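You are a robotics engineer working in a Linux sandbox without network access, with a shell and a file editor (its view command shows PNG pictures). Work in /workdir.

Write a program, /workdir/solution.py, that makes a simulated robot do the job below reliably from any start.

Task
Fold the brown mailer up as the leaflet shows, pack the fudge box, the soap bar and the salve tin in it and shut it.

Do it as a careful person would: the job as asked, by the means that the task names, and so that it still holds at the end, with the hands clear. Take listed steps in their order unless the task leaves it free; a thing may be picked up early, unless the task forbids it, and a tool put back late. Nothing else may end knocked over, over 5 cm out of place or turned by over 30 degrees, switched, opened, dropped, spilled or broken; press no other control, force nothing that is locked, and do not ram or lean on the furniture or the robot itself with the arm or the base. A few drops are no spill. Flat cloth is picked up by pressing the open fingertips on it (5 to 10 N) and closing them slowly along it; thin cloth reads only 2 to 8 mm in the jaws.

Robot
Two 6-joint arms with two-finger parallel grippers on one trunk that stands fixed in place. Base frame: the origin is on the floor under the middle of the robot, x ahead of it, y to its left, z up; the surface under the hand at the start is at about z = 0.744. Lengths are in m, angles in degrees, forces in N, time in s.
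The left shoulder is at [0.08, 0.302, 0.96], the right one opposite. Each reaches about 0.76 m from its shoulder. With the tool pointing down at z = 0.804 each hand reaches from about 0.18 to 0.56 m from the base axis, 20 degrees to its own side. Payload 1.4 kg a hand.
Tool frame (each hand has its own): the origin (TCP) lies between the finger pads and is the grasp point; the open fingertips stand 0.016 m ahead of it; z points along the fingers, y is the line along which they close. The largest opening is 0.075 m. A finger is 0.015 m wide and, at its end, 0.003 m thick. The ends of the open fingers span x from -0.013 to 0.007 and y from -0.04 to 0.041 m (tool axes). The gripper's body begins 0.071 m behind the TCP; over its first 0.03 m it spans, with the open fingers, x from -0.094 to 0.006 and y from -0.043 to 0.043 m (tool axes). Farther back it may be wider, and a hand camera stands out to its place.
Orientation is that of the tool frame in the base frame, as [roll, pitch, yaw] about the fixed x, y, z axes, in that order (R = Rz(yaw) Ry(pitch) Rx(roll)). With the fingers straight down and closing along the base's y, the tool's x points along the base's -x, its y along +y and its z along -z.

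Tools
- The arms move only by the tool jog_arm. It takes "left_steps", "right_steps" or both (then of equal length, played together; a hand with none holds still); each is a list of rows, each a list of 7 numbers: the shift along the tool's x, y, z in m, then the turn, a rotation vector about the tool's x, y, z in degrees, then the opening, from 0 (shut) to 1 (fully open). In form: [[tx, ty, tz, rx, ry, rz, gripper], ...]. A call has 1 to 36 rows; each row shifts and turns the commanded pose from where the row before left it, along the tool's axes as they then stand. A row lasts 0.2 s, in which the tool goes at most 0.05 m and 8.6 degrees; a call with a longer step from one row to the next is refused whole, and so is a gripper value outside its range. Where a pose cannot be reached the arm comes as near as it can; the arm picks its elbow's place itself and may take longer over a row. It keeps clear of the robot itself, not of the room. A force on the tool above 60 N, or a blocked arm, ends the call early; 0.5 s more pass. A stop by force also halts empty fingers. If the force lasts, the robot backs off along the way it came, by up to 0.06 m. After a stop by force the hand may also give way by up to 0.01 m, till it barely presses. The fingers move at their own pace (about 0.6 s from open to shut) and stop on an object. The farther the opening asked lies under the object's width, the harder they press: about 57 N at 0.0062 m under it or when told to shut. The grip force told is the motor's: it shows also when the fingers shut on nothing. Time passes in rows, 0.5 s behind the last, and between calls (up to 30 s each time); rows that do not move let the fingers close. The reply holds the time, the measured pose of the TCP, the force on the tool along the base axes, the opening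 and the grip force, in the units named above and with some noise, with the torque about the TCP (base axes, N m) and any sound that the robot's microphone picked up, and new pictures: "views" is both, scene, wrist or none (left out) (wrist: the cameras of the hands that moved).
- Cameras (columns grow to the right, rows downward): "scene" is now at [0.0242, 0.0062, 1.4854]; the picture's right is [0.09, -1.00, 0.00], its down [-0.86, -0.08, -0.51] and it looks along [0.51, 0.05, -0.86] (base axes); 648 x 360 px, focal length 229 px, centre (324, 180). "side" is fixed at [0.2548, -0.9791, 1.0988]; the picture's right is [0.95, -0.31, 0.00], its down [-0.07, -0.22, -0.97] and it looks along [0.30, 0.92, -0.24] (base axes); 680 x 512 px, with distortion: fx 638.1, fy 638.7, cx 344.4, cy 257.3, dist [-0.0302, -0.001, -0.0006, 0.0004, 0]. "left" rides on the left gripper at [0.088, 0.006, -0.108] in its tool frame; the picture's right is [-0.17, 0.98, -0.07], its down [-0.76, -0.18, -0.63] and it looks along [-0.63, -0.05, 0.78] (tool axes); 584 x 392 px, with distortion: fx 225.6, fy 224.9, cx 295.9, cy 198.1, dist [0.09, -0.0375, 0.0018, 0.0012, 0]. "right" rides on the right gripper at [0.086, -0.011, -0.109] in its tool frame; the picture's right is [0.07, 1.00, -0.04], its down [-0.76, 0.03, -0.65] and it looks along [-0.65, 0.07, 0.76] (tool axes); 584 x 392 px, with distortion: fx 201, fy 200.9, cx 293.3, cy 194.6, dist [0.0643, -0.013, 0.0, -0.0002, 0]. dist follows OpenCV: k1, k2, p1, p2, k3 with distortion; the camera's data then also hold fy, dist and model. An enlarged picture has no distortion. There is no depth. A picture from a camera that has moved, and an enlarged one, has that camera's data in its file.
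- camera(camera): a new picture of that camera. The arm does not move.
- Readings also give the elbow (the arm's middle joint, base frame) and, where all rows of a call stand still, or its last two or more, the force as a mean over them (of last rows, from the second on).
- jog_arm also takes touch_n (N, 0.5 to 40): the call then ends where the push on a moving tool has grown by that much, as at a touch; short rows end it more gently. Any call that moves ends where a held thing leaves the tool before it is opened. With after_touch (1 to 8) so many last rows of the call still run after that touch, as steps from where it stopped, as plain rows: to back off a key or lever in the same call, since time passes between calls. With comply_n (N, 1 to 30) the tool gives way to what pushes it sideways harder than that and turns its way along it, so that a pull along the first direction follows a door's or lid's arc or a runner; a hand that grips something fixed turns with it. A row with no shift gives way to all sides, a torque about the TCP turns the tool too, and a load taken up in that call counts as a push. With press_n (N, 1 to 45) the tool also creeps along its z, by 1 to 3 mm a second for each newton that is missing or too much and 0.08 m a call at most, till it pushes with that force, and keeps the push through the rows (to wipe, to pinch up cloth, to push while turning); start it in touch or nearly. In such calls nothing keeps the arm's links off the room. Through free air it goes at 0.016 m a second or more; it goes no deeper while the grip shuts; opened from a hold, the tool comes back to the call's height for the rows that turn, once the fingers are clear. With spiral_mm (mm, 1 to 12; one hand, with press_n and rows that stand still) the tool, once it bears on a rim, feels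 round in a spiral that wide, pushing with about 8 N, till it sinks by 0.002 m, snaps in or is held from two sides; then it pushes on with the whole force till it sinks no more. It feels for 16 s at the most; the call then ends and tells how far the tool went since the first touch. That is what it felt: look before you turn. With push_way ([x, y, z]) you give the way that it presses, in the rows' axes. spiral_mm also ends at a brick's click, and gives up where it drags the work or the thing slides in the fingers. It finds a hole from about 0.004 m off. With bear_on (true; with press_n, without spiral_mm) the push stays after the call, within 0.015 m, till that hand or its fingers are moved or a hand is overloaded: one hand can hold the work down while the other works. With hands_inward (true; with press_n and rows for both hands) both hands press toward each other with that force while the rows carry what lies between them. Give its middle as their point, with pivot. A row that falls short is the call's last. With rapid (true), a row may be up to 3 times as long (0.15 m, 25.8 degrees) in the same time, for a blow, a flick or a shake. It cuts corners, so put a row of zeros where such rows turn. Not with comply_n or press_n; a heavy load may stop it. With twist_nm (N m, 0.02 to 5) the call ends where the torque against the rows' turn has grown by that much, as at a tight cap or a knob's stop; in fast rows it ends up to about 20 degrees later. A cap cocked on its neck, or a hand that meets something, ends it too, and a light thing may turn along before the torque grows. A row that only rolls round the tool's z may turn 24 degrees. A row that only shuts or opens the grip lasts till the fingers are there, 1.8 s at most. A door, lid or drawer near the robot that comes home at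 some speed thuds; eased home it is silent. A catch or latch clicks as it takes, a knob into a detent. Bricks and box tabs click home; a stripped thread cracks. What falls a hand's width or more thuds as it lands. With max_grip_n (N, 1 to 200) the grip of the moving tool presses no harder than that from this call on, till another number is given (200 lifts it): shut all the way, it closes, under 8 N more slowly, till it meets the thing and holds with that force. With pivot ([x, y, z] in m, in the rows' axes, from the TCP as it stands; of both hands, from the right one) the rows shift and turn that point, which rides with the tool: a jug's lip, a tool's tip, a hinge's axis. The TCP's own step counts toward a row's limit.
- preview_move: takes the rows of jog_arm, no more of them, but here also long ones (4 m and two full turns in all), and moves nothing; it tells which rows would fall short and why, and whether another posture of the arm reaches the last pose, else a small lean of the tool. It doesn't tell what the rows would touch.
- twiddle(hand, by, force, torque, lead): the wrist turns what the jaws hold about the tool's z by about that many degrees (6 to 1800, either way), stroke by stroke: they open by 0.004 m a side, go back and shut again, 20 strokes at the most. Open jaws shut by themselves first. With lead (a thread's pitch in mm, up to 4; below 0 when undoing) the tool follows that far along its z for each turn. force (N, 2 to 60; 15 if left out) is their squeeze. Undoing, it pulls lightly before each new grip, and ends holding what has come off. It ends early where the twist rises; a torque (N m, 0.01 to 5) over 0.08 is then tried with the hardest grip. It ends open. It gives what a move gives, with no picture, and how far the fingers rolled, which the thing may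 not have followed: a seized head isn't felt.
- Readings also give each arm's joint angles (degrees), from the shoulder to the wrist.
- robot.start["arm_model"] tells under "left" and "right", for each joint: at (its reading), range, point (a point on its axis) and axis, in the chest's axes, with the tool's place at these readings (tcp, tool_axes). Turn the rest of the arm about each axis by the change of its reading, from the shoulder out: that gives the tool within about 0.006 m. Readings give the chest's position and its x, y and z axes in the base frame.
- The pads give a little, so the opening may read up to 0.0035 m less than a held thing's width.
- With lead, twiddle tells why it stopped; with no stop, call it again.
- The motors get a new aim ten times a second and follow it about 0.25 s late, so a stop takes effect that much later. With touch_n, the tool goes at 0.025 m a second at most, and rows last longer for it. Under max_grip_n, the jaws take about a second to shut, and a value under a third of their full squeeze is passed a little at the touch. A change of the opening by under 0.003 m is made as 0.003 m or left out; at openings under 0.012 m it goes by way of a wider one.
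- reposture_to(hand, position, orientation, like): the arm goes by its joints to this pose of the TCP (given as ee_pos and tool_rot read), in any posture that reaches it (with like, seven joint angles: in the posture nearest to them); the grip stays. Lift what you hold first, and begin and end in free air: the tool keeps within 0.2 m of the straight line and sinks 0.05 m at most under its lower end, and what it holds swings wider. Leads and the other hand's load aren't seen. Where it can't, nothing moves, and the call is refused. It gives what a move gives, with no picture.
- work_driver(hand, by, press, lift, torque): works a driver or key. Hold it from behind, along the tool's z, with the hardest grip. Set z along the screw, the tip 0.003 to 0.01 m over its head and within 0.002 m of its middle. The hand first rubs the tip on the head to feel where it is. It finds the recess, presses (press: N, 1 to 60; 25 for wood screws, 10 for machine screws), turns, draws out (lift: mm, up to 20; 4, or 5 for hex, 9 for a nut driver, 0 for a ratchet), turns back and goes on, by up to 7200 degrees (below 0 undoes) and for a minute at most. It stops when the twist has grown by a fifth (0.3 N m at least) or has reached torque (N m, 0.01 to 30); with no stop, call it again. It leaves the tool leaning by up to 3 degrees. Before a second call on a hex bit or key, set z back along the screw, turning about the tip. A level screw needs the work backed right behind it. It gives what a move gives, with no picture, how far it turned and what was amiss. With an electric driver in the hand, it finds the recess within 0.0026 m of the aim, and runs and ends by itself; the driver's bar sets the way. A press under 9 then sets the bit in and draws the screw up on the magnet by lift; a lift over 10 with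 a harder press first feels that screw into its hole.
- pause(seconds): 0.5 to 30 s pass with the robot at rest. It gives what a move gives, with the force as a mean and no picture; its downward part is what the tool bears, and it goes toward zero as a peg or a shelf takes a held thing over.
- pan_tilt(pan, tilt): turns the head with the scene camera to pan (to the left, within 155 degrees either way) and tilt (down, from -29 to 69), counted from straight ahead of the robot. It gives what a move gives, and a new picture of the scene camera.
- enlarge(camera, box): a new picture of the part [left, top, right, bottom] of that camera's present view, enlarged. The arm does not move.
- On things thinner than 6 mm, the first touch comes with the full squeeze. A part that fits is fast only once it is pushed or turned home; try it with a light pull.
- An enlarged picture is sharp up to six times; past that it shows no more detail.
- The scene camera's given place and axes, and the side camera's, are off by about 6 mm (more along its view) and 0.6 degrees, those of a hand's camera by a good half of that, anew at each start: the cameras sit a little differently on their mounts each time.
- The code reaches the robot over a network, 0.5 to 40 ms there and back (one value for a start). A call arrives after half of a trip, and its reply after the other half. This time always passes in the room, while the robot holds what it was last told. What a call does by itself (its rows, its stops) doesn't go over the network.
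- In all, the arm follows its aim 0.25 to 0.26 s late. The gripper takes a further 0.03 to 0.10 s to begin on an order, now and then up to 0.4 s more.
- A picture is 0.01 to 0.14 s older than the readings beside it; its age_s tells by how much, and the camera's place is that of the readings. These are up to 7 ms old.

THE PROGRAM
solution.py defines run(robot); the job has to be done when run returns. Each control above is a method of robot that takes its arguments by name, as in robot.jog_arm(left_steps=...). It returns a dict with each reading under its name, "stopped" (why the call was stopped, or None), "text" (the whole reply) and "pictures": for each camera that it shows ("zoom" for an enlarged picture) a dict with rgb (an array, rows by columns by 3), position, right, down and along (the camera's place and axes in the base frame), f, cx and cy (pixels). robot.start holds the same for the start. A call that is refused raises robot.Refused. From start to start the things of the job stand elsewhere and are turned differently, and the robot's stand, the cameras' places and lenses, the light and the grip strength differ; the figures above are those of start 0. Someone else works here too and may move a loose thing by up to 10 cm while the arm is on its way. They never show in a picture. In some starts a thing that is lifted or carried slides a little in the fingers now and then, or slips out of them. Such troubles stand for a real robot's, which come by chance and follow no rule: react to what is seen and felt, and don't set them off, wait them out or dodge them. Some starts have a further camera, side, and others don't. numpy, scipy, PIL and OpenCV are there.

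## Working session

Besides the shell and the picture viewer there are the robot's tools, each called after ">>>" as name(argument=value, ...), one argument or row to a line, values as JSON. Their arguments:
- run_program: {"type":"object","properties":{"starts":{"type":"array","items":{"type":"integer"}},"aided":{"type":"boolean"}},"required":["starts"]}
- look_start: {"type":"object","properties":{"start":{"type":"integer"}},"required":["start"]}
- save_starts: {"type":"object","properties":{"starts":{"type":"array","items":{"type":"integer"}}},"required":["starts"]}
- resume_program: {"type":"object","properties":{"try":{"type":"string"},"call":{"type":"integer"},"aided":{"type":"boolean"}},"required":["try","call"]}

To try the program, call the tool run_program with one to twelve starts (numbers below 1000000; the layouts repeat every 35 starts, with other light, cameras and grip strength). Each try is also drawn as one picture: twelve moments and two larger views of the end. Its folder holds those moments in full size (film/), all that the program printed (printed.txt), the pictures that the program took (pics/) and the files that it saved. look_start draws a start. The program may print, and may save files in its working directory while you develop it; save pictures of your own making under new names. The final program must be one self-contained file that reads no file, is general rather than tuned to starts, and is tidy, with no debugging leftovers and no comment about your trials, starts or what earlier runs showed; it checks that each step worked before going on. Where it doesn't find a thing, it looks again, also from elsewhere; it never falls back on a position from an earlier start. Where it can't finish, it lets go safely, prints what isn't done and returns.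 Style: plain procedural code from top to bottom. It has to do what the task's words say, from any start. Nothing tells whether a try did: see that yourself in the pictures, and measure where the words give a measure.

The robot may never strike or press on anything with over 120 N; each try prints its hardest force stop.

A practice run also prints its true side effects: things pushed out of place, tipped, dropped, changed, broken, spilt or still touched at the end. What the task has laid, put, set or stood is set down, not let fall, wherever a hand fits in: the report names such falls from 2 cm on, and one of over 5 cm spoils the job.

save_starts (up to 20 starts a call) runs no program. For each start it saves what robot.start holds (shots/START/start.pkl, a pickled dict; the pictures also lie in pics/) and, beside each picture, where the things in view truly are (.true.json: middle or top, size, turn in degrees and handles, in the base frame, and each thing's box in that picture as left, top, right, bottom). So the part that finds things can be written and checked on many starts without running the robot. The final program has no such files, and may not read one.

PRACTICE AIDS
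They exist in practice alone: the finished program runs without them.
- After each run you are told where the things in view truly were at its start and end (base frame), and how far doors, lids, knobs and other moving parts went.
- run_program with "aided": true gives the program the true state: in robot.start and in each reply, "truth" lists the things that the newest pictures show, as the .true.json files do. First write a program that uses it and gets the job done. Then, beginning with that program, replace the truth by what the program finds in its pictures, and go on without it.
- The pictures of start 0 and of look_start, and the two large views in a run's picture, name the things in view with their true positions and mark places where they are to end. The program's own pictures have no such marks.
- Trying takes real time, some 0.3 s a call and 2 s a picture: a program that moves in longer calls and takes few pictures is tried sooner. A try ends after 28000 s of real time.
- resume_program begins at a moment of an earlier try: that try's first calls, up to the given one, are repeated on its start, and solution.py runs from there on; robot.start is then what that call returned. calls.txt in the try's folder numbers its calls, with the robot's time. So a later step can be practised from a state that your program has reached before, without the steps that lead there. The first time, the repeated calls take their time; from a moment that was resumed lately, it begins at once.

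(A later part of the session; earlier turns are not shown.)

```bash
cd /workdir && cat src/c_items.py src/d_lay.py
```

```text
# ---------------------------------------------------------------- finding the goods

CELL = 0.005
TALL = 0.02
GOODS = {   # usual length and width; hue, greenness and lightness as in tint_doubt(), and how much these vary
    'fudge box': {'size': (0.09, 0.042), 'tint': (0.45, 0.0, 0.95), 'spread': (0.22, 0.06, 0.3)},
    'soap bar': {'size': (0.07, 0.045), 'tint': (0.5, 0.22, 0.55), 'spread': (0.2, 0.09, 0.3)},
    'salve tin': {'size': (0.052, 0.052), 'tint': (1.6, 0.25, 0.7), 'spread': (0.6, 0.2, 0.35)},
}


def disc(radius, hole=0):
    far = np.hypot(*np.mgrid[-radius:radius + 1, -radius:radius + 1])
    return ((far <= radius) & (far >= hole)).astype(np.uint8)


def averaged(image, stencil):
    return cv2.filter2D(image.astype(np.float32), -1, stencil / stencil.sum())


def bluish(rgb):
    return (warmth(rgb) < -0.025) & (rgb[..., 2] - rgb[..., 0] > 6)


def tints(rgb, table):
    """Red over blue against the table's, green over both, and lightness against the table's."""
    own, relative = np.log(rgb + 4), np.log((rgb + 4) / (table + 4))
    return np.stack([relative @ (1, 0, -1), own @ (-0.6, 1, -0.4), relative[..., 1]], -1)


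def tint_doubt(name, rgb, table):
    return (((tints(rgb, table) - GOODS[name]['tint']) / GOODS[name]['spread']) ** 2).sum(-1)


def item_corners(name, place, size):
    angles = np.arange(0, 360, 20)
    ring = np.c_[cos(angles), sin(angles)] if name == 'salve tin' else np.array([(1, 1), (-1, 1), (-1, -1), (1, -1)])
    return carry(place, [(*corner, z) for corner in ring * size / 2 for z in (0, -0.8 * TALL)])


def fit_item(name, picture, camera, rough):
    """The pose of an item's top and its size, from its outline against the table, and the doubt about them."""
    camera, angles, middle = inverse(rough) @ camera, np.arange(0, 360, 5), np.zeros(3)
    lens = camera[:3, 3]
    blur = max(0.001, 0.5 * np.linalg.norm(lens) / picture['f'])
    for _ in range(3):
        rays = middle + np.c_[cos(angles), sin(angles), 0 * angles][:, None] * np.arange(0, 0.08, 0.0007)[:, None]
        rgb = colours_at(picture, pixels(picture, camera, rays))
        if not bluish(rgb[:, 75:]).any():
            return {'doubt': np.inf}
        table, colour = np.median(rgb[:, 75:][bluish(rgb[:, 75:])], 0), rgb[:, :20].mean((0, 1))
        limits = np.clip(tints(colour, table) * (0.5, 0, 0.65), (0.15, 9, 0.33), (0.6, 9, 9))
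        bare = averaged((tints(rgb, table) < limits).all(-1) | (rgb[..., 1] < 0.3 * table[1]), np.ones((1, 9))) > 0.5
        rim = rays[np.arange(len(rays)), bare.argmax(1)][bare.any(1) & ~bare[:, 0]]
        if len(rim) < 30:
            return {'doubt': np.inf}
        middle = (np.percentile(rim, 8, 0) + np.percentile(rim, 92, 0)) / 2

    def shape(v):
        return nudge([v[0], v[1], 0, 0, 0, v[2]]), np.array(GOODS[name]['size']) * (1 + np.clip(v[3], -0.3, 0.3))

    def outside(v, points):
        corners = item_corners(name, *shape(v))
        flat = (lens + (corners - lens) * lens[2] / (lens[2] - corners[:, 2:]))[:, :2]
        hull = flat[cv2.convexHull(flat.astype(np.float32), returnPoints=False).ravel()]
        outward = unit((np.roll(hull, -1, 0) - hull) @ [[0, -1], [1, 0]])
        return (points[..., :2] @ outward.T - (hull * outward).sum(1)).max(-1)

    def misses(v):
        return np.r_[outside(v, rim) / blur - 0.4, 20 * v[3]]

    fit = min((least_squares(misses, (*middle[:2], yaw, 0), loss='cauchy', x_scale=(0.01, 0.01, 0.3, 0.1), ftol=1e-3,
                             max_nfev=30) for yaw in (0, 0.8, 1.6, 2.4)), key=lambda fit: fit.cost)
    goes_on = np.abs(np.log((rgb[np.abs(outside(fit.x, rays) - 0.008) < 0.003] + 4) / (colour + 4))).max(1) < 0.22
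    return {'name': name, 'pose': rough @ shape(fit.x)[0], 'size': shape(fit.x)[1],
            'doubt': tint_doubt(name, colour, table) + (len(angles) - (np.abs(fit.fun) < 2).sum()) / 4
            + (fit.x[3] / 0.1) ** 2 + 60 * goes_on.sum() / (len(goes_on) + 1)}


def see_item(name, picture, camera, region, enlarge=False):
    """Try the places in a region that have an item's colour and the table round them; None if it is at none."""
    grid = table_grid(CELL) + TALL * Z
    rgb = colours_at(picture, pixels(picture, camera, grid))
    weight = bluish(rgb)[..., None] + np.full(3, 0.001)
    table = averaged(rgb * weight, disc(20, 10)) / averaged(weight, disc(20, 10))
    bare = bluish(rgb) & (tints(rgb, table) < (0.25, 9, 0.45)).all(-1)
    ringed = averaged(bare, disc(14, 10))
    doubt = tint_doubt(name, averaged(rgb, disc(3)), table) + 40 * averaged(bare, disc(4))
    doubt = np.where(region & (ringed > 0.3), doubt + 30 * np.maximum(0.8 - ringed, 0) ** 2, np.inf)
    best = {'doubt': 13}
    for _ in range(6):
        if doubt.min() > 20 or best['doubt'] < 5:
            break
        spot = grid[np.unravel_index(doubt.argmin(), doubt.shape)]
        doubt[np.linalg.norm(grid - spot, axis=2) < 0.04] = np.inf
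        view = close_up(spot, 0.11) if enlarge else (picture, camera)
        fit = min((fit_item(kind, *view, pose(spot)) for kind in GOODS), key=lambda fit: fit['doubt'])
        if fit['doubt'] < best['doubt'] and fit['name'] == name:
            best = fit
    return best if 'pose' in best else None


def distance_to(point):
    return np.linalg.norm(table_grid(CELL)[..., :2] - point[:2], axis=2)


def look_up(chart, points):
    """The values of a chart of the table at points."""
    cells = np.clip(np.round((np.asarray(points)[..., :2] + (0, 0.9)) / CELL).astype(int), 0, np.array(state[chart].shape) - 1)
    return state[chart][cells[..., 0], cells[..., 1]]


def chart_table():
    """Chart how far inside the table's edge each place lies, and how far from the leaflet and the wall."""
    picture, camera = scene_picture()
    grid = table_grid(CELL)
    rgb = cv2.blur(colours_at(picture, pixels(picture, camera, grid)), (3, 3))
    blank = np.any([within(name, carry(inverse(state['mailer']), grid), 0.012) for name in PANELS], 0)
    usual = np.median(rgb[(distance_to(on(0, 60, 0)) < 0.3) & bluish(rgb)], 0)
    blue = ((warmth(rgb) < 0.45 * warmth(usual)) & (rgb[..., 2] > 0.3 * usual[2])).astype(np.uint8)
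    _, parts, sizes, _ = cv2.connectedComponentsWithStats(cv2.morphologyEx(blue, cv2.MORPH_OPEN, disc(4)))
    blue = ((parts > 0) & (sizes[parts, cv2.CC_STAT_AREA] > 1500)).astype(np.uint8)
    top = cv2.fillConvexPoly(0 * blue, cv2.convexHull(cv2.findNonZero(blue)), 1)
    blocked = ((blue == 0) & ~blank & (top.cumsum(0) > 16)).astype(np.uint8)
    parts = cv2.connectedComponents(cv2.morphologyEx(blocked, cv2.MORPH_OPEN, disc(3)))[1]
    blocked = (parts > 0) & np.isin(parts, parts[-1])
    state.update(inside=CELL * cv2.distanceTransform(top, cv2.DIST_L2, 5),
                 room=CELL * cv2.distanceTransform((~blocked).astype(np.uint8), cv2.DIST_L2, 5))


def find_item(name):
    """Look for an item with the scene camera, and if it isn't seen, with the hands' cameras."""
    region = cv2.dilate(state['inside'], disc(14)) > 0
    park()
    item = see_item(name, *scene_picture(), region, enlarge=True)
    for hand, x, y in [(hand, x, y) for hand in HANDS for x, y in ((0.33, 0.45), (0.33, 0.2), (0.48, 0.3))]:
        if item is None:
            T = tool_at((x, SIDE[hand] * y, state['table'] + 0.2), axes((2.5 * (x - 0.33), 0, -1), x=-X))
            move({hand: swing(hand, T, state['table'] + 0.18)}, speed=0.35, spin=80, wait=0.4, views='wrist')
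            item = see_item(name, *hand_camera(hand), region & (state['room'] > 0))
            park()
    require(item is not None, f'the {name} cannot be found')
    state['goods'][name] = item


# ---------------------------------------------------------------- laying the blank square before the robot

def on(x, y, z):
    """A place on the mailer, in mm, as a point in the room."""
    return carry(state['mailer'], mm(x, y, z))


def raised(T, height):
    return pose(mm(0, 0, height)) @ T


def aside(hand, T):
    """A tool pose, moved out to the hand's own side of the work and turned as the arm turns."""
    tip, foot = carry(T, TIP), (0.06, 0.3 * SIDE[hand], 0)
    out = np.array([min(tip[0], 0.42), SIDE[hand] * max(0.28, SIDE[hand] * tip[1]), tip[2]])
    return tool_at(out, turn(Z, heading(out - foot) - heading(tip - foot)) @ T[:3, :3])


def travel(targets, floor=110, gap=None):
    """Take hands to their poses. They turn beside the work, so many mm over the table, and come in from there."""
    paths = {}
    for hand, T in targets.items():
        start = aside(hand, state[hand]['aim']['pose'])
        paths[hand] = [stop(start)] + swing(hand, aside(hand, T), state['table'] + floor / 1000, gap, start) + [stop(T)]
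    move(paths, speed=0.35, spin=80)


def stand_by(*hands):
    """Hands wait beside the work, out of the scene camera's view of it."""
    move({hand: [stop(aside(hand, state[hand]['aim']['pose']))] for hand in hands}, speed=0.35)


def lift_off(*hands):
    """Hands stop pressing, where they have got to, and rise."""
    move({hand: [stop(tool_pose(hand)), stop(raised(tool_pose(hand), 95))] for hand in hands}, speed=0.12)


def can_go(hand, T, margin=6):
    """Whether the arm gets to a tool pose, and the hand keeps off the leaflet there, which leans back."""
    corners = carry(T, HAND_CORNERS)
    corners[:, 0] -= 0.3 * (corners[:, 2] - state['table'])
    return look_up('room', corners).min() > 0.012 and leeway(hand, T) > margin


def grip_pose(place, pitch, roll=0):
    """The tool pose that grips an item across its width, the fingers pitched toward its x."""
    R = place[:3, :3] @ turn(X, roll) @ axes((sin(pitch), 0, -cos(pitch)), x=-X)
    return tool_at(carry(place, mm(0, 0, -6.5)), R, TIP - mm(0, 0, 8))


def choose_grip(name, place, pitches):
    """The best hand, turn of the item's pose, pitch and roll for gripping it there; None if it is out of reach."""
    others = [item_corners(other, item['pose'], item['size']) for other, item in state['goods'].items() if other != name]
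    turns = range(0, 360, 20) if name == 'salve tin' else (0, 180, 12, -12, 168, 192)
    hand, options = 'left' if place[1, 3] > 0 else 'right', []
    for yaw, pitch, roll in [(yaw, pitch, roll) for yaw in turns for pitch in pitches for roll in (0, 10, -10)]:
        T = grip_pose(place @ pose(axes=turn(Z, yaw)), pitch, roll)
        if can_go(hand, T, 5) and can_go(hand, raised(T, 60), 5):
            fingers = carry(T, mm(*[(x, y, z) for y in (-42, 42) for x, z in ((4, -5), (-3, 16), (-25, 0))]))
            crowded = sum(cv2.pointPolygonTest(cv2.convexHull(np.float32(corners[:, :2])), tuple(point[:2]), True) > -0.004
                          for corners in others for point in fingers)
            askew = (roll != 0) + (name != 'salve tin' and yaw % 180 != 0)
            options.append((20 * crowded + 25 * askew + abs(pitch - 15) / 4 - min(leeway(hand, T), 30), yaw, pitch, roll))
    return (hand, *min(options)[1:]) if options else None


def fly(hand, T, gap=None, **options):
    """Take a hand over the table to a pose beside the mailer."""
    return move({hand: swing(hand, T, state['table'] + 0.055, gap)}, speed=0.25, spin=70, **options)


def pick_up(name, pitches):
    """Grip an item and raise it. Returns the hand, the item's pose and the grip's; None if that didn't work."""
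    for _ in range(4):
        place = state['goods'][name]['pose']
        choice = choose_grip(name, place, pitches)
        if choice is None:
            return None
        hand, yaw, pitch, roll = choice
        place = place @ pose(axes=turn(Z, yaw))
        fly(hand, raised(grip_pose(place, pitch, roll), 55), 75, wait=0.6, views='wrist')
        item = see_item(name, *hand_camera(hand), distance_to(place[:, 3]) < 0.15)
        if item is None:
            return None
        state['goods'][name] = item
        turned = wrap(2 * heading(place[:3, :3].T @ item['pose'][:3, 0])) / 2 * (name != 'salve tin')
        if np.linalg.norm(offset(place, item['pose'])[0]) < 0.02 and abs(turned) < 12:
            break
    else:
        return None
    place = pose(item['pose'][:3, 3], turn(Z, turned + wrap(2 * yaw) / 2 * (name != 'salve tin')) @ place[:3, :3])
    grip = grip_pose(place, pitch, roll)
    move({hand: [stop(raised(grip, 40), min(75, 1000 * item['size'][1] + 22)), stop(raised(grip, 8)), stop(grip)]}, speed=0.1)
    move({hand: [stop(grip, 0)]}, wait=1.4, max_grip_n=10)
    width = opening(hand)
    state['carrying'] = abs(width - item['size'][1]) < 0.008
    if state['carrying'] and move({hand: [stop(raised(grip, 10)), stop(raised(grip, 40))]}, speed=0.08):
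        if abs(opening(hand) - width) < 0.003:
            item['size'] = item['size'] * (width + 0.001) / item['size'][1]
            return hand, place, grip
    open_and_rise(hand, 75)
    return None


def open_and_rise(hand, gap, height=60):
    state['carrying'] = False
    T = state[hand]['aim']['pose']
    move({hand: [stop(T, gap)] * 4 + [stop(raised(T, 10)), stop(raised(T, height))]}, speed=0.12, max_grip_n=200)


def set_down(hand, T, height=60):
    """Lower what the hand carries till it stands, and let go. False if it slipped out before."""
    held = move({hand: [stop(raised(T, up)) for up in (14, 8, 4, 1, -2)]}, speed=0.1)
    open_and_rise(hand, 1000 * opening(hand) + 9, height)
    return held


HUB = np.array([0.396, 0.036])     # where the middle of the blank lies while it is turned
ANY_PITCH, PACKING_PITCH = (0, 15, 32, 45), (32,)


def free_places(name, side):
    """Poses on the table, near ones first, where an item is out of the way and easy to take again."""
    grid = table_grid(CELL) + TALL * Z
    gaps = [state['inside'] - 0.07, state['room'] - 0.13, distance_to(HUB) - 0.41, distance_to(on(0, 60, 0)) - 0.32,
            grid[..., 0] - 0.3, 0.52 - grid[..., 0], side * grid[..., 1]]
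    gaps += [2 * (distance_to(item['pose'][:, 3]) - 0.13) for other, item in state['goods'].items() if other != name]
    cost = distance_to(state['goods'][name]['pose'][:, 3]) - 8 * np.minimum(gaps, 0).sum(0)
    spots = grid[::4, ::4].reshape(-1, 3)[cost[::4, ::4].argsort(None)[:12]]
    return [pose(spot, turn(Z, yaw)) for spot in spots for yaw in (0, 20, -20, 40, -40, 60, -60, 90, -90)]


def put_aside(name):
    """Move an item to where it is out of the way and can be gripped as the packing needs."""
    taken = pick_up(name, ANY_PITCH)
    if taken is not None:
        hand, place, grip = taken
        for spot in free_places(name, SIDE[hand]) + [pose(place[:3, 3])]:
            goal = spot @ pose(axes=place[:3, :3])
            T = goal @ inverse(place) @ grip
            if can_go(hand, T) and can_go(hand, raised(T, 60)) and any(
                    can_go(hand, grip_pose(goal @ pose(axes=turn(Z, yaw)), PACKING_PITCH[0]), 15) for yaw in (0, 180)):
                break
        if fly(hand, raised(T, 40)):
            set_down(hand, T)
        else:
            open_and_rise(hand, 75)
    find_item(name)


def clear_table():
    """Find the goods, and move those aside that lie where the mailer is folded."""
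    for name in GOODS:
        find_item(name)
    for name in sorted(GOODS, key=lambda name: -abs(state['goods'][name]['pose'][1, 3])):
        for _ in range(4):
            if np.linalg.norm(state['goods'][name]['pose'][:2, 3] - HUB) < 0.365:
                put_aside(name)


MIDDLE = mm(0, 60, 0)      # the flat blank's centre of friction
SPREAD = 0.141             # how far from there the friction acts, in the mean


def edge_pushes():
    """Pushes on the blank's straight edges: the fingertip's place, the edge's outward direction, the push's way."""
    roomy = ~np.any([within(name, EDGE_POINTS + 0.016 * EDGE_OUTWARD, 0.012) for name in PANELS], 0)
    straight = np.all([np.any([within(name, EDGE_POINTS + s * np.cross(Z, EDGE_OUTWARD), 0.002) for name in PANELS], 0)
                       for s in (-0.013, 0.013)], 0)
    return [((EDGE_POINTS[i] + 0.004 * EDGE_OUTWARD[i]) * (1, 1, 0), EDGE_OUTWARD[i], turn(Z, slant) @ -EDGE_OUTWARD[i])
            for i in np.flatnonzero(roomy & straight)[::2] for slant in (-18, 0, 18)]


def pushed(point, push, far):
    """How the blank moves, in its own frame, when a fingertip pushes a point of it so far."""
    rate = np.cross(point - MIDDLE, push)[2] / SPREAD ** 2 + 1e-6
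    pivot = MIDDLE + np.cross(Z, push) / rate
    return about(pivot, Z, np.degrees(np.sign(rate) * far / np.linalg.norm(point - pivot)))


def glides(hand, T, ahead):
    """Whether fingertips that bear on the table slide that way, and don't dig in as the soft joints give."""
    frames = links(hand, true_angles(hand, T))
    up, drag = (torques(hand, frames, carry(frames[-1], TIP), force) for force in (Z, ahead))
    return (up * (up - 2.6 * drag) / STIFFNESS).sum() > 0


def pushing_poses(track):
    """A hand and its tool poses that take the shut fingertips along a track on the table; None if none does."""
    for hand in sorted(HANDS, key=lambda hand: -SIDE[hand] * track[:, 1].mean()):
        outs = (track - (0.06, 0.3 * SIDE[hand], 0)) * (1, 1, 0)
        for roll, least in ((85, 5), (45, 0), (0, 0), (85, -15), (45, -12), (105, 50)):
            tilts = np.clip(250 * (np.linalg.norm(outs, axis=1) + 0.044 * cos(roll) - 0.47), least, 55)
            poses = [tool_at(point, axes(out * sin(tilt) - Z * cos(tilt), x=-out) @ turn(Z, -SIDE[hand] * roll))
                     for point, out, tilt in zip(track, unit(outs), tilts)]
            if (SIDE[hand] * track[:, 1] > -0.03).all() and all(
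                    glides(hand, T, ahead) and can_go(hand, T, 8) and can_go(hand, raised(T, 60), 8)
                    for T, ahead in zip(poses, unit(np.gradient(track, axis=0)))):
                return hand, poses
    return None


def plan_push(goal):
    """The push that brings the blank nearest to a pose, as a hand and its tool poses; None if none helps."""
    def cost(place):
        far = np.linalg.norm(carry(place, MIDDLE) - carry(goal, MIDDLE))
        return np.hypot(far + 5 * far ** 2, 0.005 * wrap(heading(place[:, 0]) - heading(goal[:, 0]))) + 5 * far ** 2

    def safety(place):
        outline = carry(place, EDGE_POINTS[::3])
        return min(look_up('room', outline).min() - 0.025, look_up('inside', carry(place, MIDDLE)) - 0.08,
                   outline[:, 0].min() - 0.15, 0)

    start = state['mailer']
    options = [(cost(start @ pushed(point, push, far)) + 0.1 * far, point, outward, push, far)
               for point, outward, push in edge_pushes() for far in (0.012, 0.022, 0.035, 0.05, 0.07, 0.1, 0.13, 0.17, 0.21)]
    for after, point, outward, push, far in sorted(options, key=lambda option: option[0]):
        if after > cost(start):
            break
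        places = [start @ pushed(point, push, u) for u in np.linspace(0, far, 2 + int(far / 0.03))]
        track = np.array([carry(start, point + 0.012 * outward)] + [carry(place, point) for place in places])
        apart = min(np.linalg.norm(track - item['pose'][:3, 3], axis=1).min() for item in state['goods'].values())
        if apart > 0.08 and look_up('inside', track).min() > 0.015 and min(map(safety, places)) > safety(start) - 0.004:
            found = pushing_poses(track)
            if found is not None:
                state['expected'] = places[-1]
                return found
    return None


def push_blank(hand, poses):
    """Shut fingertips land on the table beside the blank and slide along their poses, unless they stick."""
    ways = unit(np.gradient([carry(T, TIP) for T in poses], axis=0))
    path = [stop(raised(T, -1), force=1.1 * ahead - 1.2 * Z) for T, ahead in zip(poses, ways)]
    travel({hand: raised(poses[0], 55)}, floor=55, gap=0)
    move({hand: [stop(raised(poses[0], up)) for up in (14, 6, 1, -3, -5)] + path[1:3]}, speed=0.1)
    for i in range(3, len(path), 2):
        if np.linalg.norm(lag(hand)) < 0.018:
            move({hand: path[i:i + 2]}, speed=0.1)
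    back = pose(-0.005 * ways[-1]) @ tool_pose(hand)
    move({hand: [stop(back, force=-Z), stop(raised(back, 5)), stop(raised(back, 70))]}, speed=0.15)
    stand_by(hand)


def wall_place():
    """Where the mailer lies while its front and back walls are folded: side on, a flap toward each hand."""
    return pose((*HUB, state['table']), turn(Z, -14)) @ pose(-MIDDLE)


def box_place():
    """Where the mailer stands from then on: its front toward the robot."""
    return pose((0.41, 0, state['table']), turn(Z, -90))


def astray(goal):
    """How far the mailer is from a pose, where 1 is a centimetre or three degrees."""
    shift, spin = np.linalg.norm(offset(state['mailer'] @ pose(MIDDLE), goal @ pose(MIDDLE)), axis=1)
    return max(shift / 0.01, np.degrees(spin) / 3)


def lay_square():
    """Push the flat blank, stroke by stroke, to where its front and back walls are folded."""
    for stroke in range(30):
        locate_blank()
        plan = plan_push(wall_place()) if astray(wall_place()) > 1 + stroke / 30 else None
        if plan is None:
            break
        push_blank(*plan)
    require(astray(wall_place()) < 2.5, 'the flat mailer cannot be laid square')
```

```bash
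cd /workdir && cat src/e_walls.py src/f_sides.py src/h_lid.py
```

```text
# ---------------------------------------------------------------- folding

CREASE = 1.15   # the moment that folds a crease, N m for each metre of it


def way(x, y, z):
    """A direction in the mailer's frame, as one in the room."""
    return state['mailer'][:3, :3] @ (x, y, z)


def leaning(across, along, camera):
    """Tool axes: the fingers point down, but by so many degrees toward the mailer's x and y."""
    return axes(way(sin(across), cos(across) * sin(along), -cos(across) * cos(along)), x=way(*camera, 0))


def crease_frame(name, along):
    """A frame on a crease of the floor: x points along the flat flap, away from the floor, and z up."""
    panel = PANELS[name]
    return state['mailer'] @ pose(panel['crease'] + np.abs(panel['axis']) * along / 1000, axes(Z, y=-panel['axis']))


def polar(radius, angle, behind=0.0):
    """In a crease's frame, the point so far out on a flap that is folded by the angle, and so far behind it."""
    return np.array([radius * cos(angle) + behind * sin(angle), 0, radius * sin(angle) - behind * cos(angle)])


def backed(T, far):
    """A tool pose, drawn back along the fingers by so many mm."""
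    return T @ pose(mm(0, 0, -far))


def press_on(hand, T, newtons, gap=0, floor=85):
    """Hold the mailer down with the fingertips."""
    travel({hand: backed(T, floor / -T[2, 2])}, floor=floor, gap=gap)
    move({hand: [stop(backed(T, 12)), stop(backed(T, 3)), stop(T), stop(T, force=4 * T[:3, 2]),
                 stop(T, force=3 * T[:3, 2] - 4 * Z), stop(T, force=-newtons * Z)]}, speed=0.15)


def let_go(*hands):
    """Hands stop pressing, draw back and stand by."""
    aims = {hand: state[hand]['aim'] for hand in hands}
    move({hand: [dict(aim, force=0.15 * aim['force']), stop(aim['pose']), stop(backed(aim['pose'], 90))]
          for hand, aim in aims.items()}, speed=0.15)
    stand_by(*hands)


def work(hand, path, **options):
    """One hand goes through its stops while the other, which holds the mailer, braces against its push."""
    hold = state[OTHER[hand]]['aim']
    return move({hand: path, OTHER[hand]: [dict(hold, force=hold['force'] * Z - 0.75 * s['force'] * (1, 1, 0))
                                           for s in path]}, **options)


def lag(hand):
    """The way from where the working part of a hand is to where it should be."""
    aim = state[hand]['aim']
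    return carry(aim['pose'], aim['part']) - carry(tool_pose(hand), aim['part'])


def steer(hand, path, size):
    """Work along a path a few stops at a time, and each time push by as much more as the hand lags."""
    extra = np.zeros(3)
    for i in range(0, len(path), size):
        work(hand, [dict(s, force=s['force'] + extra) for s in path[i:i + size]])
        extra = np.clip(extra + 110 * lag(hand), -4, 4)


def pad(R, toward, gap):
    """The end of the pad of that finger which lies toward a direction."""
    return TIP + mm(0, np.sign(R[:, 1] @ toward) * gap / 2, 0)


def pushed_to(hand, frame):
    """The angle of a flap that the hand is pushing, and how many mm from its crease."""
    x, _, z = carry(inverse(frame) @ tool_pose(hand), state[hand]['aim']['part'])
    return np.degrees(np.arctan2(z, x)), 1000 * np.hypot(x, z)


def lift_flap(hand, flap, top, tool):
    """Start a flat flap's fold: a fingertip is pushed against its cut edge and takes it along by friction."""
    frame, length = flap['frame'], flap['length']
    need = 1000 * flap['moment'] / length
    push = 2.5 + 2 * need

    def touch(place, force=(0, 0, 0), angle=0):
        R = tool(angle)
        part = pad(R, frame[:3, 0], 75)
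        return stop(tool_at(carry(frame, mm(*place)), R, part), 75, frame[:3, :3] @ force, part)

    def arc(angle, along, across, tilt):
        return touch(polar(length, angle, 1.5), polar(-along, angle, -across), tilt)

    above = touch((length + 16, 0, 50))
    travel({hand: above['pose']}, floor=50, gap=75)
    for _ in range(4):
        move({hand: [above] + [touch((length + 16, 0, z)) for z in (12, 5, 1, -3, -6)]}, speed=0.1)
        work(hand, [touch((length + 16 - 6 * f, 0, -1.5), (-f, 0, -4)) for f in (1, 2)]
             + [touch((length, 0, -1.5), (-f, 0, -5)) for f in np.linspace(3, push, 5)]
             + [arc(a, push, need * a / 9, a) for a in (0, 5)])
        aim, reached, radius = 5, 0, pushed_to(hand, frame)[1]
        while reached < top - 5 and aim < top + 35 and radius > length - 15:
            steps = np.arange(1.25 * (top - reached), 0, -7)[::-1]
            work(hand, [arc(aim + a, push, need, reached + 0.7 * a) for a in steps], wait=0.6)
            aim, (reached, radius) = aim + steps[-1], pushed_to(hand, frame)
            where(hand, f'{aim:.0f} {reached:.0f}')
        if radius > length - 15 and reached < top + 30:
            work(hand, [arc(aim - u * (aim - 0.6 * reached), push * (1 - u), need * (1 - u), top) for u in (0.25, 0.5, 0.75, 1)]
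                 + [touch(polar(length, 0.6 * reached, 1.5) + (15, 0, 0), angle=top)])
            return True
        work(hand, [stop(raised(tool_pose(hand), 40))])
    return False


def push_flap(flap, angle, load=1.0, clear=0.0):
    """The stop at which shut fingers, reaching behind a flap's edge, hold it folded by the angle."""
    frame, depth, R = flap['frame'], flap['depth'], flap['tool'](angle)
    tilt = np.degrees(np.arctan2(-R[:, 2] @ frame[:3, 0], -R[2, 2]))
    up = depth if angle + tilt < 98 else 0
    part = pad(R, -frame[:3, 0], 4 + 0.3 * up) - mm(0, 0, up)
    radius = flap['length'] - depth + up
    need = load * 1000 * flap['moment'] / radius
    slant = max(85 - angle - tilt, np.interp(angle, (95, 120, 145, 165), (0, 22, 22, 3)) * (radius < 100))
    return dict(stop(tool_at(carry(frame, mm(*polar(radius, angle, 1.5) + clear * X)), R, part), 0,
                frame[:3, :3] @ polar(-need * sin(slant) / cos(slant), angle, -need), part), folds={flap['name']: angle})


def scoop_flap(hand, flap, top, now=12):
    """Shut fingers go down beside a flap that stands off the table, get under its edge and push it over."""
    low = max(np.degrees((flap['depth'] + 1.5) / flap['length']), now - 15)
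    beside = push_flap(flap, low, 0, 14)
    move({hand: [stop(raised(beside['pose'], 38))]})
    set_gap(hand, 0)
    move({hand: [stop(raised(beside['pose'], 8)), beside, beside, push_flap(flap, low, 0)]})
    work(hand, [push_flap(flap, a, np.clip((a - now + 12) / 30, 0, 1)) for a in np.arange(top, low, -6)[::-1]])


def crush_wall(hand, wall):
    """Press a wall down as far as it goes, so that it springs back no farther than upright."""
    work(hand, [push_flap(wall, a, np.interp(a, (132, 150), (1.1, 4.4))) for a in range(132, 161, 4)], wait=5.4)
    where(hand, np.round(pushed_to(hand, wall['frame']))); some('front','back','lid','tuck')
    work(hand, [push_flap(wall, a, np.interp(a, (90, 135, 160), (0, 0.6, 2))) for a in range(155, 69, -5)])


def fold_front_wall():
    for _ in range(5):
        now = state['folds']['front wall']
        wall = {'name': 'front wall', 'frame': crease_frame('front wall', 30), 'length': 64.6, 'moment': 0.25, 'depth': 14,
                'tool': lambda a: leaning(0, np.interp(a, (90, 150), (30, 15)), (-1, 0))}
        press_on('left', tool_at(on(0, 30, 3), leaning(0, -45, (-1, 0))), 22)
        travel({'right': tool_at(on(30, -120, 70), wall['tool'](0))}, floor=60)
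        if now > 11 or lift_flap('right', wall, 42, lambda a: leaning(0, np.clip(a, 6, 30), (-1, 0))):
            some('front wall')
            scoop_flap('right', wall, 128, max(now, 12))
            crush_wall('right', wall)
        let_go(*HANDS)
        observe({'front wall': 94, 'left front ear': -43, 'right front ear': -43})
        if state['folds']['front wall'] > 86:
            return
    require(False, 'the front wall does not stay up')


def raise_back_wall():
    """Flat fingers get under the tuck flap's edge, and bring it up together with the lid and the back wall."""
    frame = crease_frame('back wall', 0)
    edge = carry(inverse(frame) @ panel_poses(state['mailer'], state['folds'])['tuck'], mm(0, 296.7, 1.5))
    whole = {'name': 'back wall', 'frame': frame, 'moment': 0.23, 'depth': 0,
             'tool': lambda a: leaning(min(15 + a / 2, 35), -np.interp(a, (1, 10, 30, 128), (48, 58, 58, 20)), (-1, 0))}

    def at(depth, angle, load):
        return push_flap({**whole, 'length': 1000 * np.linalg.norm(edge) - depth}, angle, load)

    path = [at(depth, a, min(1, a / 40)) for depth, a in (
        (-20, 1), (-20, 1), (8, 1), (14, 4), (24, 9), (36, 14), (43, 20), (42, 26), *((38, a) for a in range(32, 129, 6)))]
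    travel({'left': raised(path[0]['pose'], 40)}, floor=45)
    set_gap('left', 0)
    work('left', path + [at(32, a, 0) for a in range(120, 59, -10)])
    move({'left': [stop(pose(way(0, 0.06, 0)) @ state['left']['aim']['pose'])]})


def fold_back_wall():
    for _ in range(6):
        if astray(wall_place()) > 3:
            shift_mailer('right', wall_place())
        folds = state['folds']
        if 4 * folds['back wall'] + 3 * folds['lid'] + folds['tuck'] < 13:
            press_on('right', tool_at(on(20, 150, 3), leaning(5, 40, (-1, 0))), 22, floor=90)
            lift_flap('left', {'frame': crease_frame('tuck', 0), 'length': 58.1, 'moment': 0.25}, 40,
                      lambda a: leaning(0, -np.clip(a, 6, 30), (-1, 0)))
            lift_off(*HANDS)
            stand_by(*HANDS)
            observe({'tuck': 20})
        press_on('right', tool_at(on(203, -15, 3), leaning(0, 30, (0, -1))), 28, floor=90)
        if state['folds']['back wall'] < 50:
            raise_back_wall()
            stand_by('left')
            observe({'back wall': 62, 'lid': 0})
        now = state['folds']['back wall']
        if now >= 50:
            wall = {'name': 'back wall', 'frame': crease_frame('back wall', 25), 'length': 65, 'moment': 0.25, 'depth': 11,
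                    'tool': lambda a: leaning(22, -np.interp(a, (70, 150), (50, 15)), (-1, 0))}
            travel({'left': push_flap(wall, now - 5, 0, 90)['pose']}, floor=45, gap=0)
            work('left', [push_flap(wall, now - 5, 0, 15)]
                 + [push_flap(wall, a, np.interp(a, (now, 128), (0, 1))) for a in np.arange(128, now - 3, -6)[::-1]])
            crush_wall('left', wall)
        let_go(*HANDS)
        observe({'back wall': 93, 'left back ear': -37, 'right back ear': -37, 'lid': 0})
        if state['folds']['back wall'] > 88:
            return
    require(False, 'the back wall does not stay up')


def shift_mailer(hand, goal):
    """Take the mailer by its standing front wall and slide it to a pose."""
    grip = panel_poses(np.eye(4), state['folds'])['front wall'] @ tool_at(mm(25, -103, 1.5), axes(Y, x=-X))
    travel({hand: backed(state['mailer'] @ grip, 50)}, floor=90, gap=30)
    move({hand: [stop(state['mailer'] @ grip)]}, speed=0.1)
    set_gap(hand, 0, max_grip_n=15)
    move({hand: [stop(between(state['mailer'], goal, u) @ grip) for u in np.linspace(0.2, 1, 5)]}, speed=0.1, spin=30)
    set_gap(hand, 30, max_grip_n=200)
    move({hand: [stop(backed(goal @ grip, 50))]}, speed=0.1)
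    state['mailer'] = goal
    stand_by(hand)
    observe({})


def behind(name, spot, angle, newtons, R, clear=0):
    """The stop at which shut fingertips, behind a spot of a flap, hold it folded by the angle."""
    P = panel_poses(state['mailer'], {**state['folds'], name: angle})[name]
    return dict(stop(tool_at(carry(P, mm(*spot, -3 - clear)), R), 0, newtons * P[:3, 2]), folds={name: angle})


def from_side(hand, forward, lean, roll):
    """Tool axes that lean out to the hand's side of the mailer, swung toward its front and rolled about the fingers."""
    out = way(ACROSS[hand] * cos(forward), -sin(forward), 0)
    z = -out * sin(lean) - Z * cos(lean)
    return turn(z, ACROSS[hand] * roll) @ axes(z, x=out)


def fold_ear(hand, end, top):
    s, name = ACROSS[hand], f'{hand} {end} ear'
    spot, now = (s * 140, ALONG[end] * 74), state['folds'].get(name, 0)
    stances = {'front': ((-20, 60, -3), (55, 46, 45), (64, 57, 3)), 'back': ((8, 16, 47), (55, 55, 52), (90, 87, 97))}[end]

    def at(angle, newtons=0.0, clear=0):
        return behind(name, spot, angle, newtons, from_side(hand, *[np.interp(angle, (-45, 45, 140), v) for v in stances]), clear)

    first, last = at(now, clear=20), at(55)
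    outside = pose(way(s * 0.045, 0, 0.01))
    travel({hand: raised(outside @ first['pose'], 40)}, floor=65, gap=0)
    work(hand, [stop(outside @ first['pose']), first]
         + [at(a, 1.7 * min(1, (a - now) / 40)) for a in np.linspace(now, top, 18)], wait=4)
    some(hand + ' ' + end, 't wall', 'k wall')
    work(hand, [at(a) for a in np.linspace(top - 10, 55, 7)]
         + [stop(outside @ last['pose']), stop(raised(outside @ last['pose'], 50))])


def hold_front(hand):
    """Grip the front wall, bring the mailer to its place by it, hold the wall upright and bear down on it."""
    s = ACROSS[hand]
    grip = tool_at(on(s * 55, -58.5, 40), leaning(-s * 32, -1, (s, 0)))
    travel({hand: backed(grip, 55)}, floor=85, gap=30)
    move({hand: [stop(backed(grip, 8)), stop(grip), stop(grip, 12)]}, speed=0.1, max_grip_n=40)
    set_gap(hand, 0)
    path = [stop(grip)]
    if astray(box_place()) > 0.6:
        path = [stop(between(state['mailer'], box_place(), u) @ inverse(state['mailer']) @ grip) for u in (0.5, 1, 1)]
        state['mailer'] = box_place()
    move({hand: path + [dict(path[-1], force=-15 * Z)]}, speed=0.1, spin=30)
    observe({})


def release(hand):
    grip = state[hand]['aim']['pose']
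    move({hand: [stop(grip)]})
    set_gap(hand, 30, max_grip_n=200)
    move({hand: [stop(backed(grip, 20)), stop(backed(grip, 70))]}, speed=0.15)
    stand_by(*HANDS)


def right_back_wall(hand):
    """Nudge the back wall upright, by a wing of the lid."""
    s, R = ACROSS[hand], from_side(hand, 0, 55, 0)
    spots = [tool_at(on(s * x, y, 128), R) for x, y in ((175, 108), (131, 108), (131, 84), (131, 77), (131, 73), (131, 71), (131, 71), (131, 71), (131, 85), (175, 90))]
    travel({hand: spots[0]}, gap=0)
    work(hand, [stop(T) for T in spots[1:]], speed=0.08)


def raise_side(hand):
    s, name = ACROSS[hand], hand + ' outer wall'
    lift_flap(hand, {'frame': crease_frame(hand + ' wall top', -31), 'length': 72.7, 'moment': 0.17}, 45,
              lambda a: leaning(-s * np.clip(a, 6, 25), np.interp(a, (3, 45), (4, 20)), (0, -1)))
    some(hand)
    scoop_flap(hand, {'name': name, 'frame': crease_frame(name, -3), 'length': 134.7, 'moment': 0.15, 'depth': 16,
                      'tool': lambda a: leaning(-s * np.interp(a, (50, 100), (27, 20)), 31, (0, -1))}, 100)
    some(hand, 'k wall')


def side_stop(hand, point, tilt, gap, force=(0, 0, 0), back=0):
    """The stop that puts the inner fingertip on a point, given in the frame of the side's floor crease."""
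    frame, R = crease_frame(hand + ' outer wall', -3), leaning(-ACROSS[hand] * tilt, 31, (0, -1))
    part = pad(R, -frame[:3, 0], gap + back)
    return stop(tool_at(carry(frame, mm(*point)), R, part), gap, frame[:3, :3] @ force, part)


def roll_side(hand):
    """One finger rolls the inner wall over the ears and down, while the other keeps the outer wall up."""
    path = []
    for fold in [*range(34, 131, 6), *range(134, 167, 4)]:
        point = polar(65, 90) + polar(6.9, np.interp(fold, (30, 130), (100, 155))) + polar(47, 90 + fold, 1.5)
        pull = np.interp(fold, (80, 125, 160), (0, 0.6, 0))
        path.append(side_stop(hand, point, np.interp(fold, (30, 90), (20, 0)),
                              np.interp(fold, (40, 75, 110, 130), (0, 66, 66, 6 - point[0])),
                              np.interp(fold, (20, 45), (1.5, 2.6)) * polar(pull, 90 + fold, -1),
                              np.interp(fold, (70, 110), (5, 0))))
    work(hand, path + [side_stop(hand, (-19, 0, 21), -a, 26 + a / 2, (3, 0, 0)) for a in (3, 7, 10)], wait=0.2)
    look(hand)
    work(hand, [side_stop(hand, (-5, 0, 23), -10, 0, (1, 0, 0))], wait=0.8, max_grip_n=40)
    look(hand)


def latch_side(hand):
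    """Pinch the double wall and rock the hand, which drives the tabs into their slots; then press them home."""
    before = state['clicks']
    for _ in range(3):
        work(hand, [side_stop(hand, (-4, 0, 25), -a, 0, (a / 3, 0, -min(a, 8))) for a in (5, 0, 0, 3, 6, 9, 12, 14, 16)],
             wait=1)
        look(hand)
        if state['clicks'] > before:
            break
        work(hand, [side_stop(hand, (-8, 0, 23), -a, 12 + a * 0.7, (2, 0, 0)) for a in (16, 8, 0)])
    free = side_stop(hand, (-20, 0, 25), 0, 34)
    work(hand, [side_stop(hand, (-12, 0, 25), -14, 30), free, stop(backed(free['pose'], 65)),
                side_stop(hand, (-6, 0, 80), 0, 0)] + [side_stop(hand, (-6, 0, z), 0, 0) for z in (78, 76, 73)]
         + [side_stop(hand, (-6, 0, 69), 0, 0, (0, 0, -f)) for f in (3, 9, 15, 21)], speed=0.12, wait=1.2, max_grip_n=200)
    look(hand)
    work(hand, [side_stop(hand, (-6, 0, 69), 0, 0), stop(backed(side_stop(hand, (-6, 0, 69), 0, 0)['pose'], 40))])
    require(state['clicks'] > before, f'the tabs of the {hand} wall did not click home')


# ---------------------------------------------------------------- shutting

def fold_wing(hand, top=160):
    """One finger brings the wing round, the other backs the lid, and they squeeze the crease till it stays."""
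    s, name, R = ACROSS[hand], hand + ' wing', from_side(hand, 0, 60, 0)

    def at(angle, load=1.0, clear=0):
        load = load * min(1, angle / 18)
        folds = {'lid': state['folds']['lid'] + 12 * load * max(0, cos(angle)), name: angle}
        poses = panel_poses(state['mailer'], {**state['folds'], **folds})
        point = carry(poses[name], mm(s * 126, 182, -clear))
        gap = 1000 * carry(inverse(poses['lid']), point)[2] + np.interp(angle, (0, 60, 100, 130), (0, 20, 14, 0))
        force = 3.1 * load * (poses[name][:3, 2] - way(0, 1, 0) * max(0, -cos(angle)))
        part = pad(R, way(0, -1, 0), max(gap, 0) + np.interp(angle, (10, 110), (8, 0)))
        return dict(stop(tool_at(point, R, part), max(gap, 0), force, part), folds=folds)

    outside = pose(way(s * 0.045, 0, 0.015))
    travel({hand: outside @ at(0, 0, 25)['pose']}, gap=0)
    work(hand, [at(0, 0, 25)] + [at(a) for a in np.linspace(0, 60, 11)]); look(hand)
    work(hand, [at(a) for a in np.linspace(66, 108, 8)]); look(hand)
    work(hand, [at(a) for a in np.linspace(114, top, 8)], wait=4); look(hand)
    work(hand, [at(a, np.interp(a, (90, top), (0, 0.6))) for a in np.linspace(top - 10, 55, 9)]
         + [stop(outside @ at(55, 0)['pose'])])


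def tuck_stop(hand, lid, tuck, load=1.0, clear=0):
    """The stop at which shut fingers, on the tuck flap's edge or face, hold the lid and the flap at their angles."""
    s, folds = ACROSS[hand], {'lid': lid, 'tuck': tuck}
    poses = panel_poses(state['mailer'], {**state['folds'], **folds})
    R = leaning(0, np.interp(lid + tuck, (100, 170), (84, 50)), (s, 0))
    up = 20 if lid + tuck < 96 else 0
    part = pad(R, -Z, np.interp(lid + tuck, (110, 170), (4, 0)) + 0.3 * up) - mm(0, 0, up)
    point = carry(poses['tuck'], mm(-s * 0, 276.7 + up, 0)) + mm(0, 0, clear)
    levers = [np.cross(way(1, 0, 0), point - carry(poses[name], PANELS[name]['crease'])) for name in folds]
    moments = (0.2 * np.clip(lid / 18, 0, 1), 0.23 * np.clip((tuck - state['folds']['tuck']) / 18, 0, 1))
    force = load * np.linalg.lstsq(levers, moments, rcond=None)[0]
    return dict(stop(tool_at(point, R, part), 0, force, part), folds=folds)


def hold_side(hand):
    s = ACROSS[hand]
    press_on(hand, tool_at(on(s * 95, 0, 68.5), leaning(-s * 33, 5, (0, -1))), 18, floor=45)


def bend_tuck(hand):
    """Level fingers press on the edge of the upright tuck flap, which bends it and leaves the lid standing."""
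    lid, tuck = state['folds']['lid'], state['folds']['tuck']
    travel({hand: tuck_stop(hand, lid, tuck, 0, 35)['pose']}, floor=150, gap=0)
    work(hand, [tuck_stop(hand, lid, tuck, 0, c) for c in (15, 7, 2)]
         + [tuck_stop(hand, np.interp(a, (60, 110), (lid, 8)), a, 0.8) for a in np.arange(tuck, 113, 4)], wait=2)
    look2(hand)
    work(hand, [tuck_stop(hand, a / 20, a, (a - 50) / 120) for a in range(100, 49, -10)] + [tuck_stop(hand, 0, 50, 0, 35)])


def cage_stop(hand, lid, tuck, loads=(1, 1), wider=0.0, clear=0):
    """The stop at which one fingertip on the tuck flap and one behind the lid hold both at their angles."""
    s, folds = ACROSS[hand], {'lid': lid, 'tuck': tuck}
    poses = panel_poses(state['mailer'], {**state['folds'], **folds})
    R = leaning(-s * 40, np.interp(lid, (20, 65), (0, 28)), (s, 0))
    point = carry(poses['tuck'], mm(s * 10, 274, -clear))
    gap = 1000 * carry(inverse(poses['lid']), point)[2] / abs(R[:, 1] @ poses['lid'][:3, 2]) + wider
    on_tuck = loads[0] * 0.12 / 0.0354
    on_lid = loads[1] * max(0, 0.26 * min(1, lid / 18) - on_tuck * (0.0354 + 0.1146 * cos(tuck))) / 0.085
    part = pad(R, way(0, -1, 0), gap) + mm(6, 0, 0)
    force = on_tuck * poses['tuck'][:3, 2] + on_lid * poses['lid'][:3, 2]
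    return dict(stop(tool_at(point, R, part), gap, force, part), folds=folds)


def tuck_in(hand):
    lid, tuck = state['folds']['lid'], state['folds']['tuck']
    first = cage_stop(hand, lid, tuck, (0, 0), 14)
    travel({hand: raised(first['pose'], 35)}, floor=150, gap=first['gap'])
    steer(hand, [dict(first, pose=raised(first['pose'], 8))]
          + [cage_stop(hand, lid + u * (16 - lid), tuck + u * (112 - tuck), (u, u * u), 14 * (1 - u * u)) for u in np.linspace(0, 1, 9)]
          + [cage_stop(hand, a, 112) for a in (*range(20, 57, 4), 59, 62, 64, 66, 68)], 5)
    last = state[hand]['aim']
    R = last['pose'][:3, :3]
    spot = carry(inverse(panel_poses(state['mailer'], {**state['folds'], 'lid': 68})['lid']) @ last['pose'],
                 pad(R, way(0, 1, 0), last['gap']) + mm(6, 0, 0))

    def pressing(angle, gap, newtons):
        P = panel_poses(state['mailer'], {**state['folds'], 'lid': angle})['lid']
        R = leaning(-ACROSS[hand] * 40, np.interp(angle, (68, 88), (28, 0)), (ACROSS[hand], 0))
        part = pad(R, way(0, 1, 0), gap) + mm(6, 0, 0)
        return dict(stop(tool_at(carry(P, spot), R, part), gap, newtons * P[:3, 2], part), folds={'lid': angle, 'tuck': 100})

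    work(hand, [pressing(68, g, 3) for g in (48, 54, 60)]); look2(hand)
    work(hand, [pressing(a, 60, 3) for a in range(70, 91, 2)] + [pressing(90, 60, f) for f in (6, 9, 12)], wait=5); look2(hand)
    work(hand, [pressing(90, 60, 2), pressing(85, 60, 0), pressing(60, 60, 0)], wait=2); look2(hand)
```

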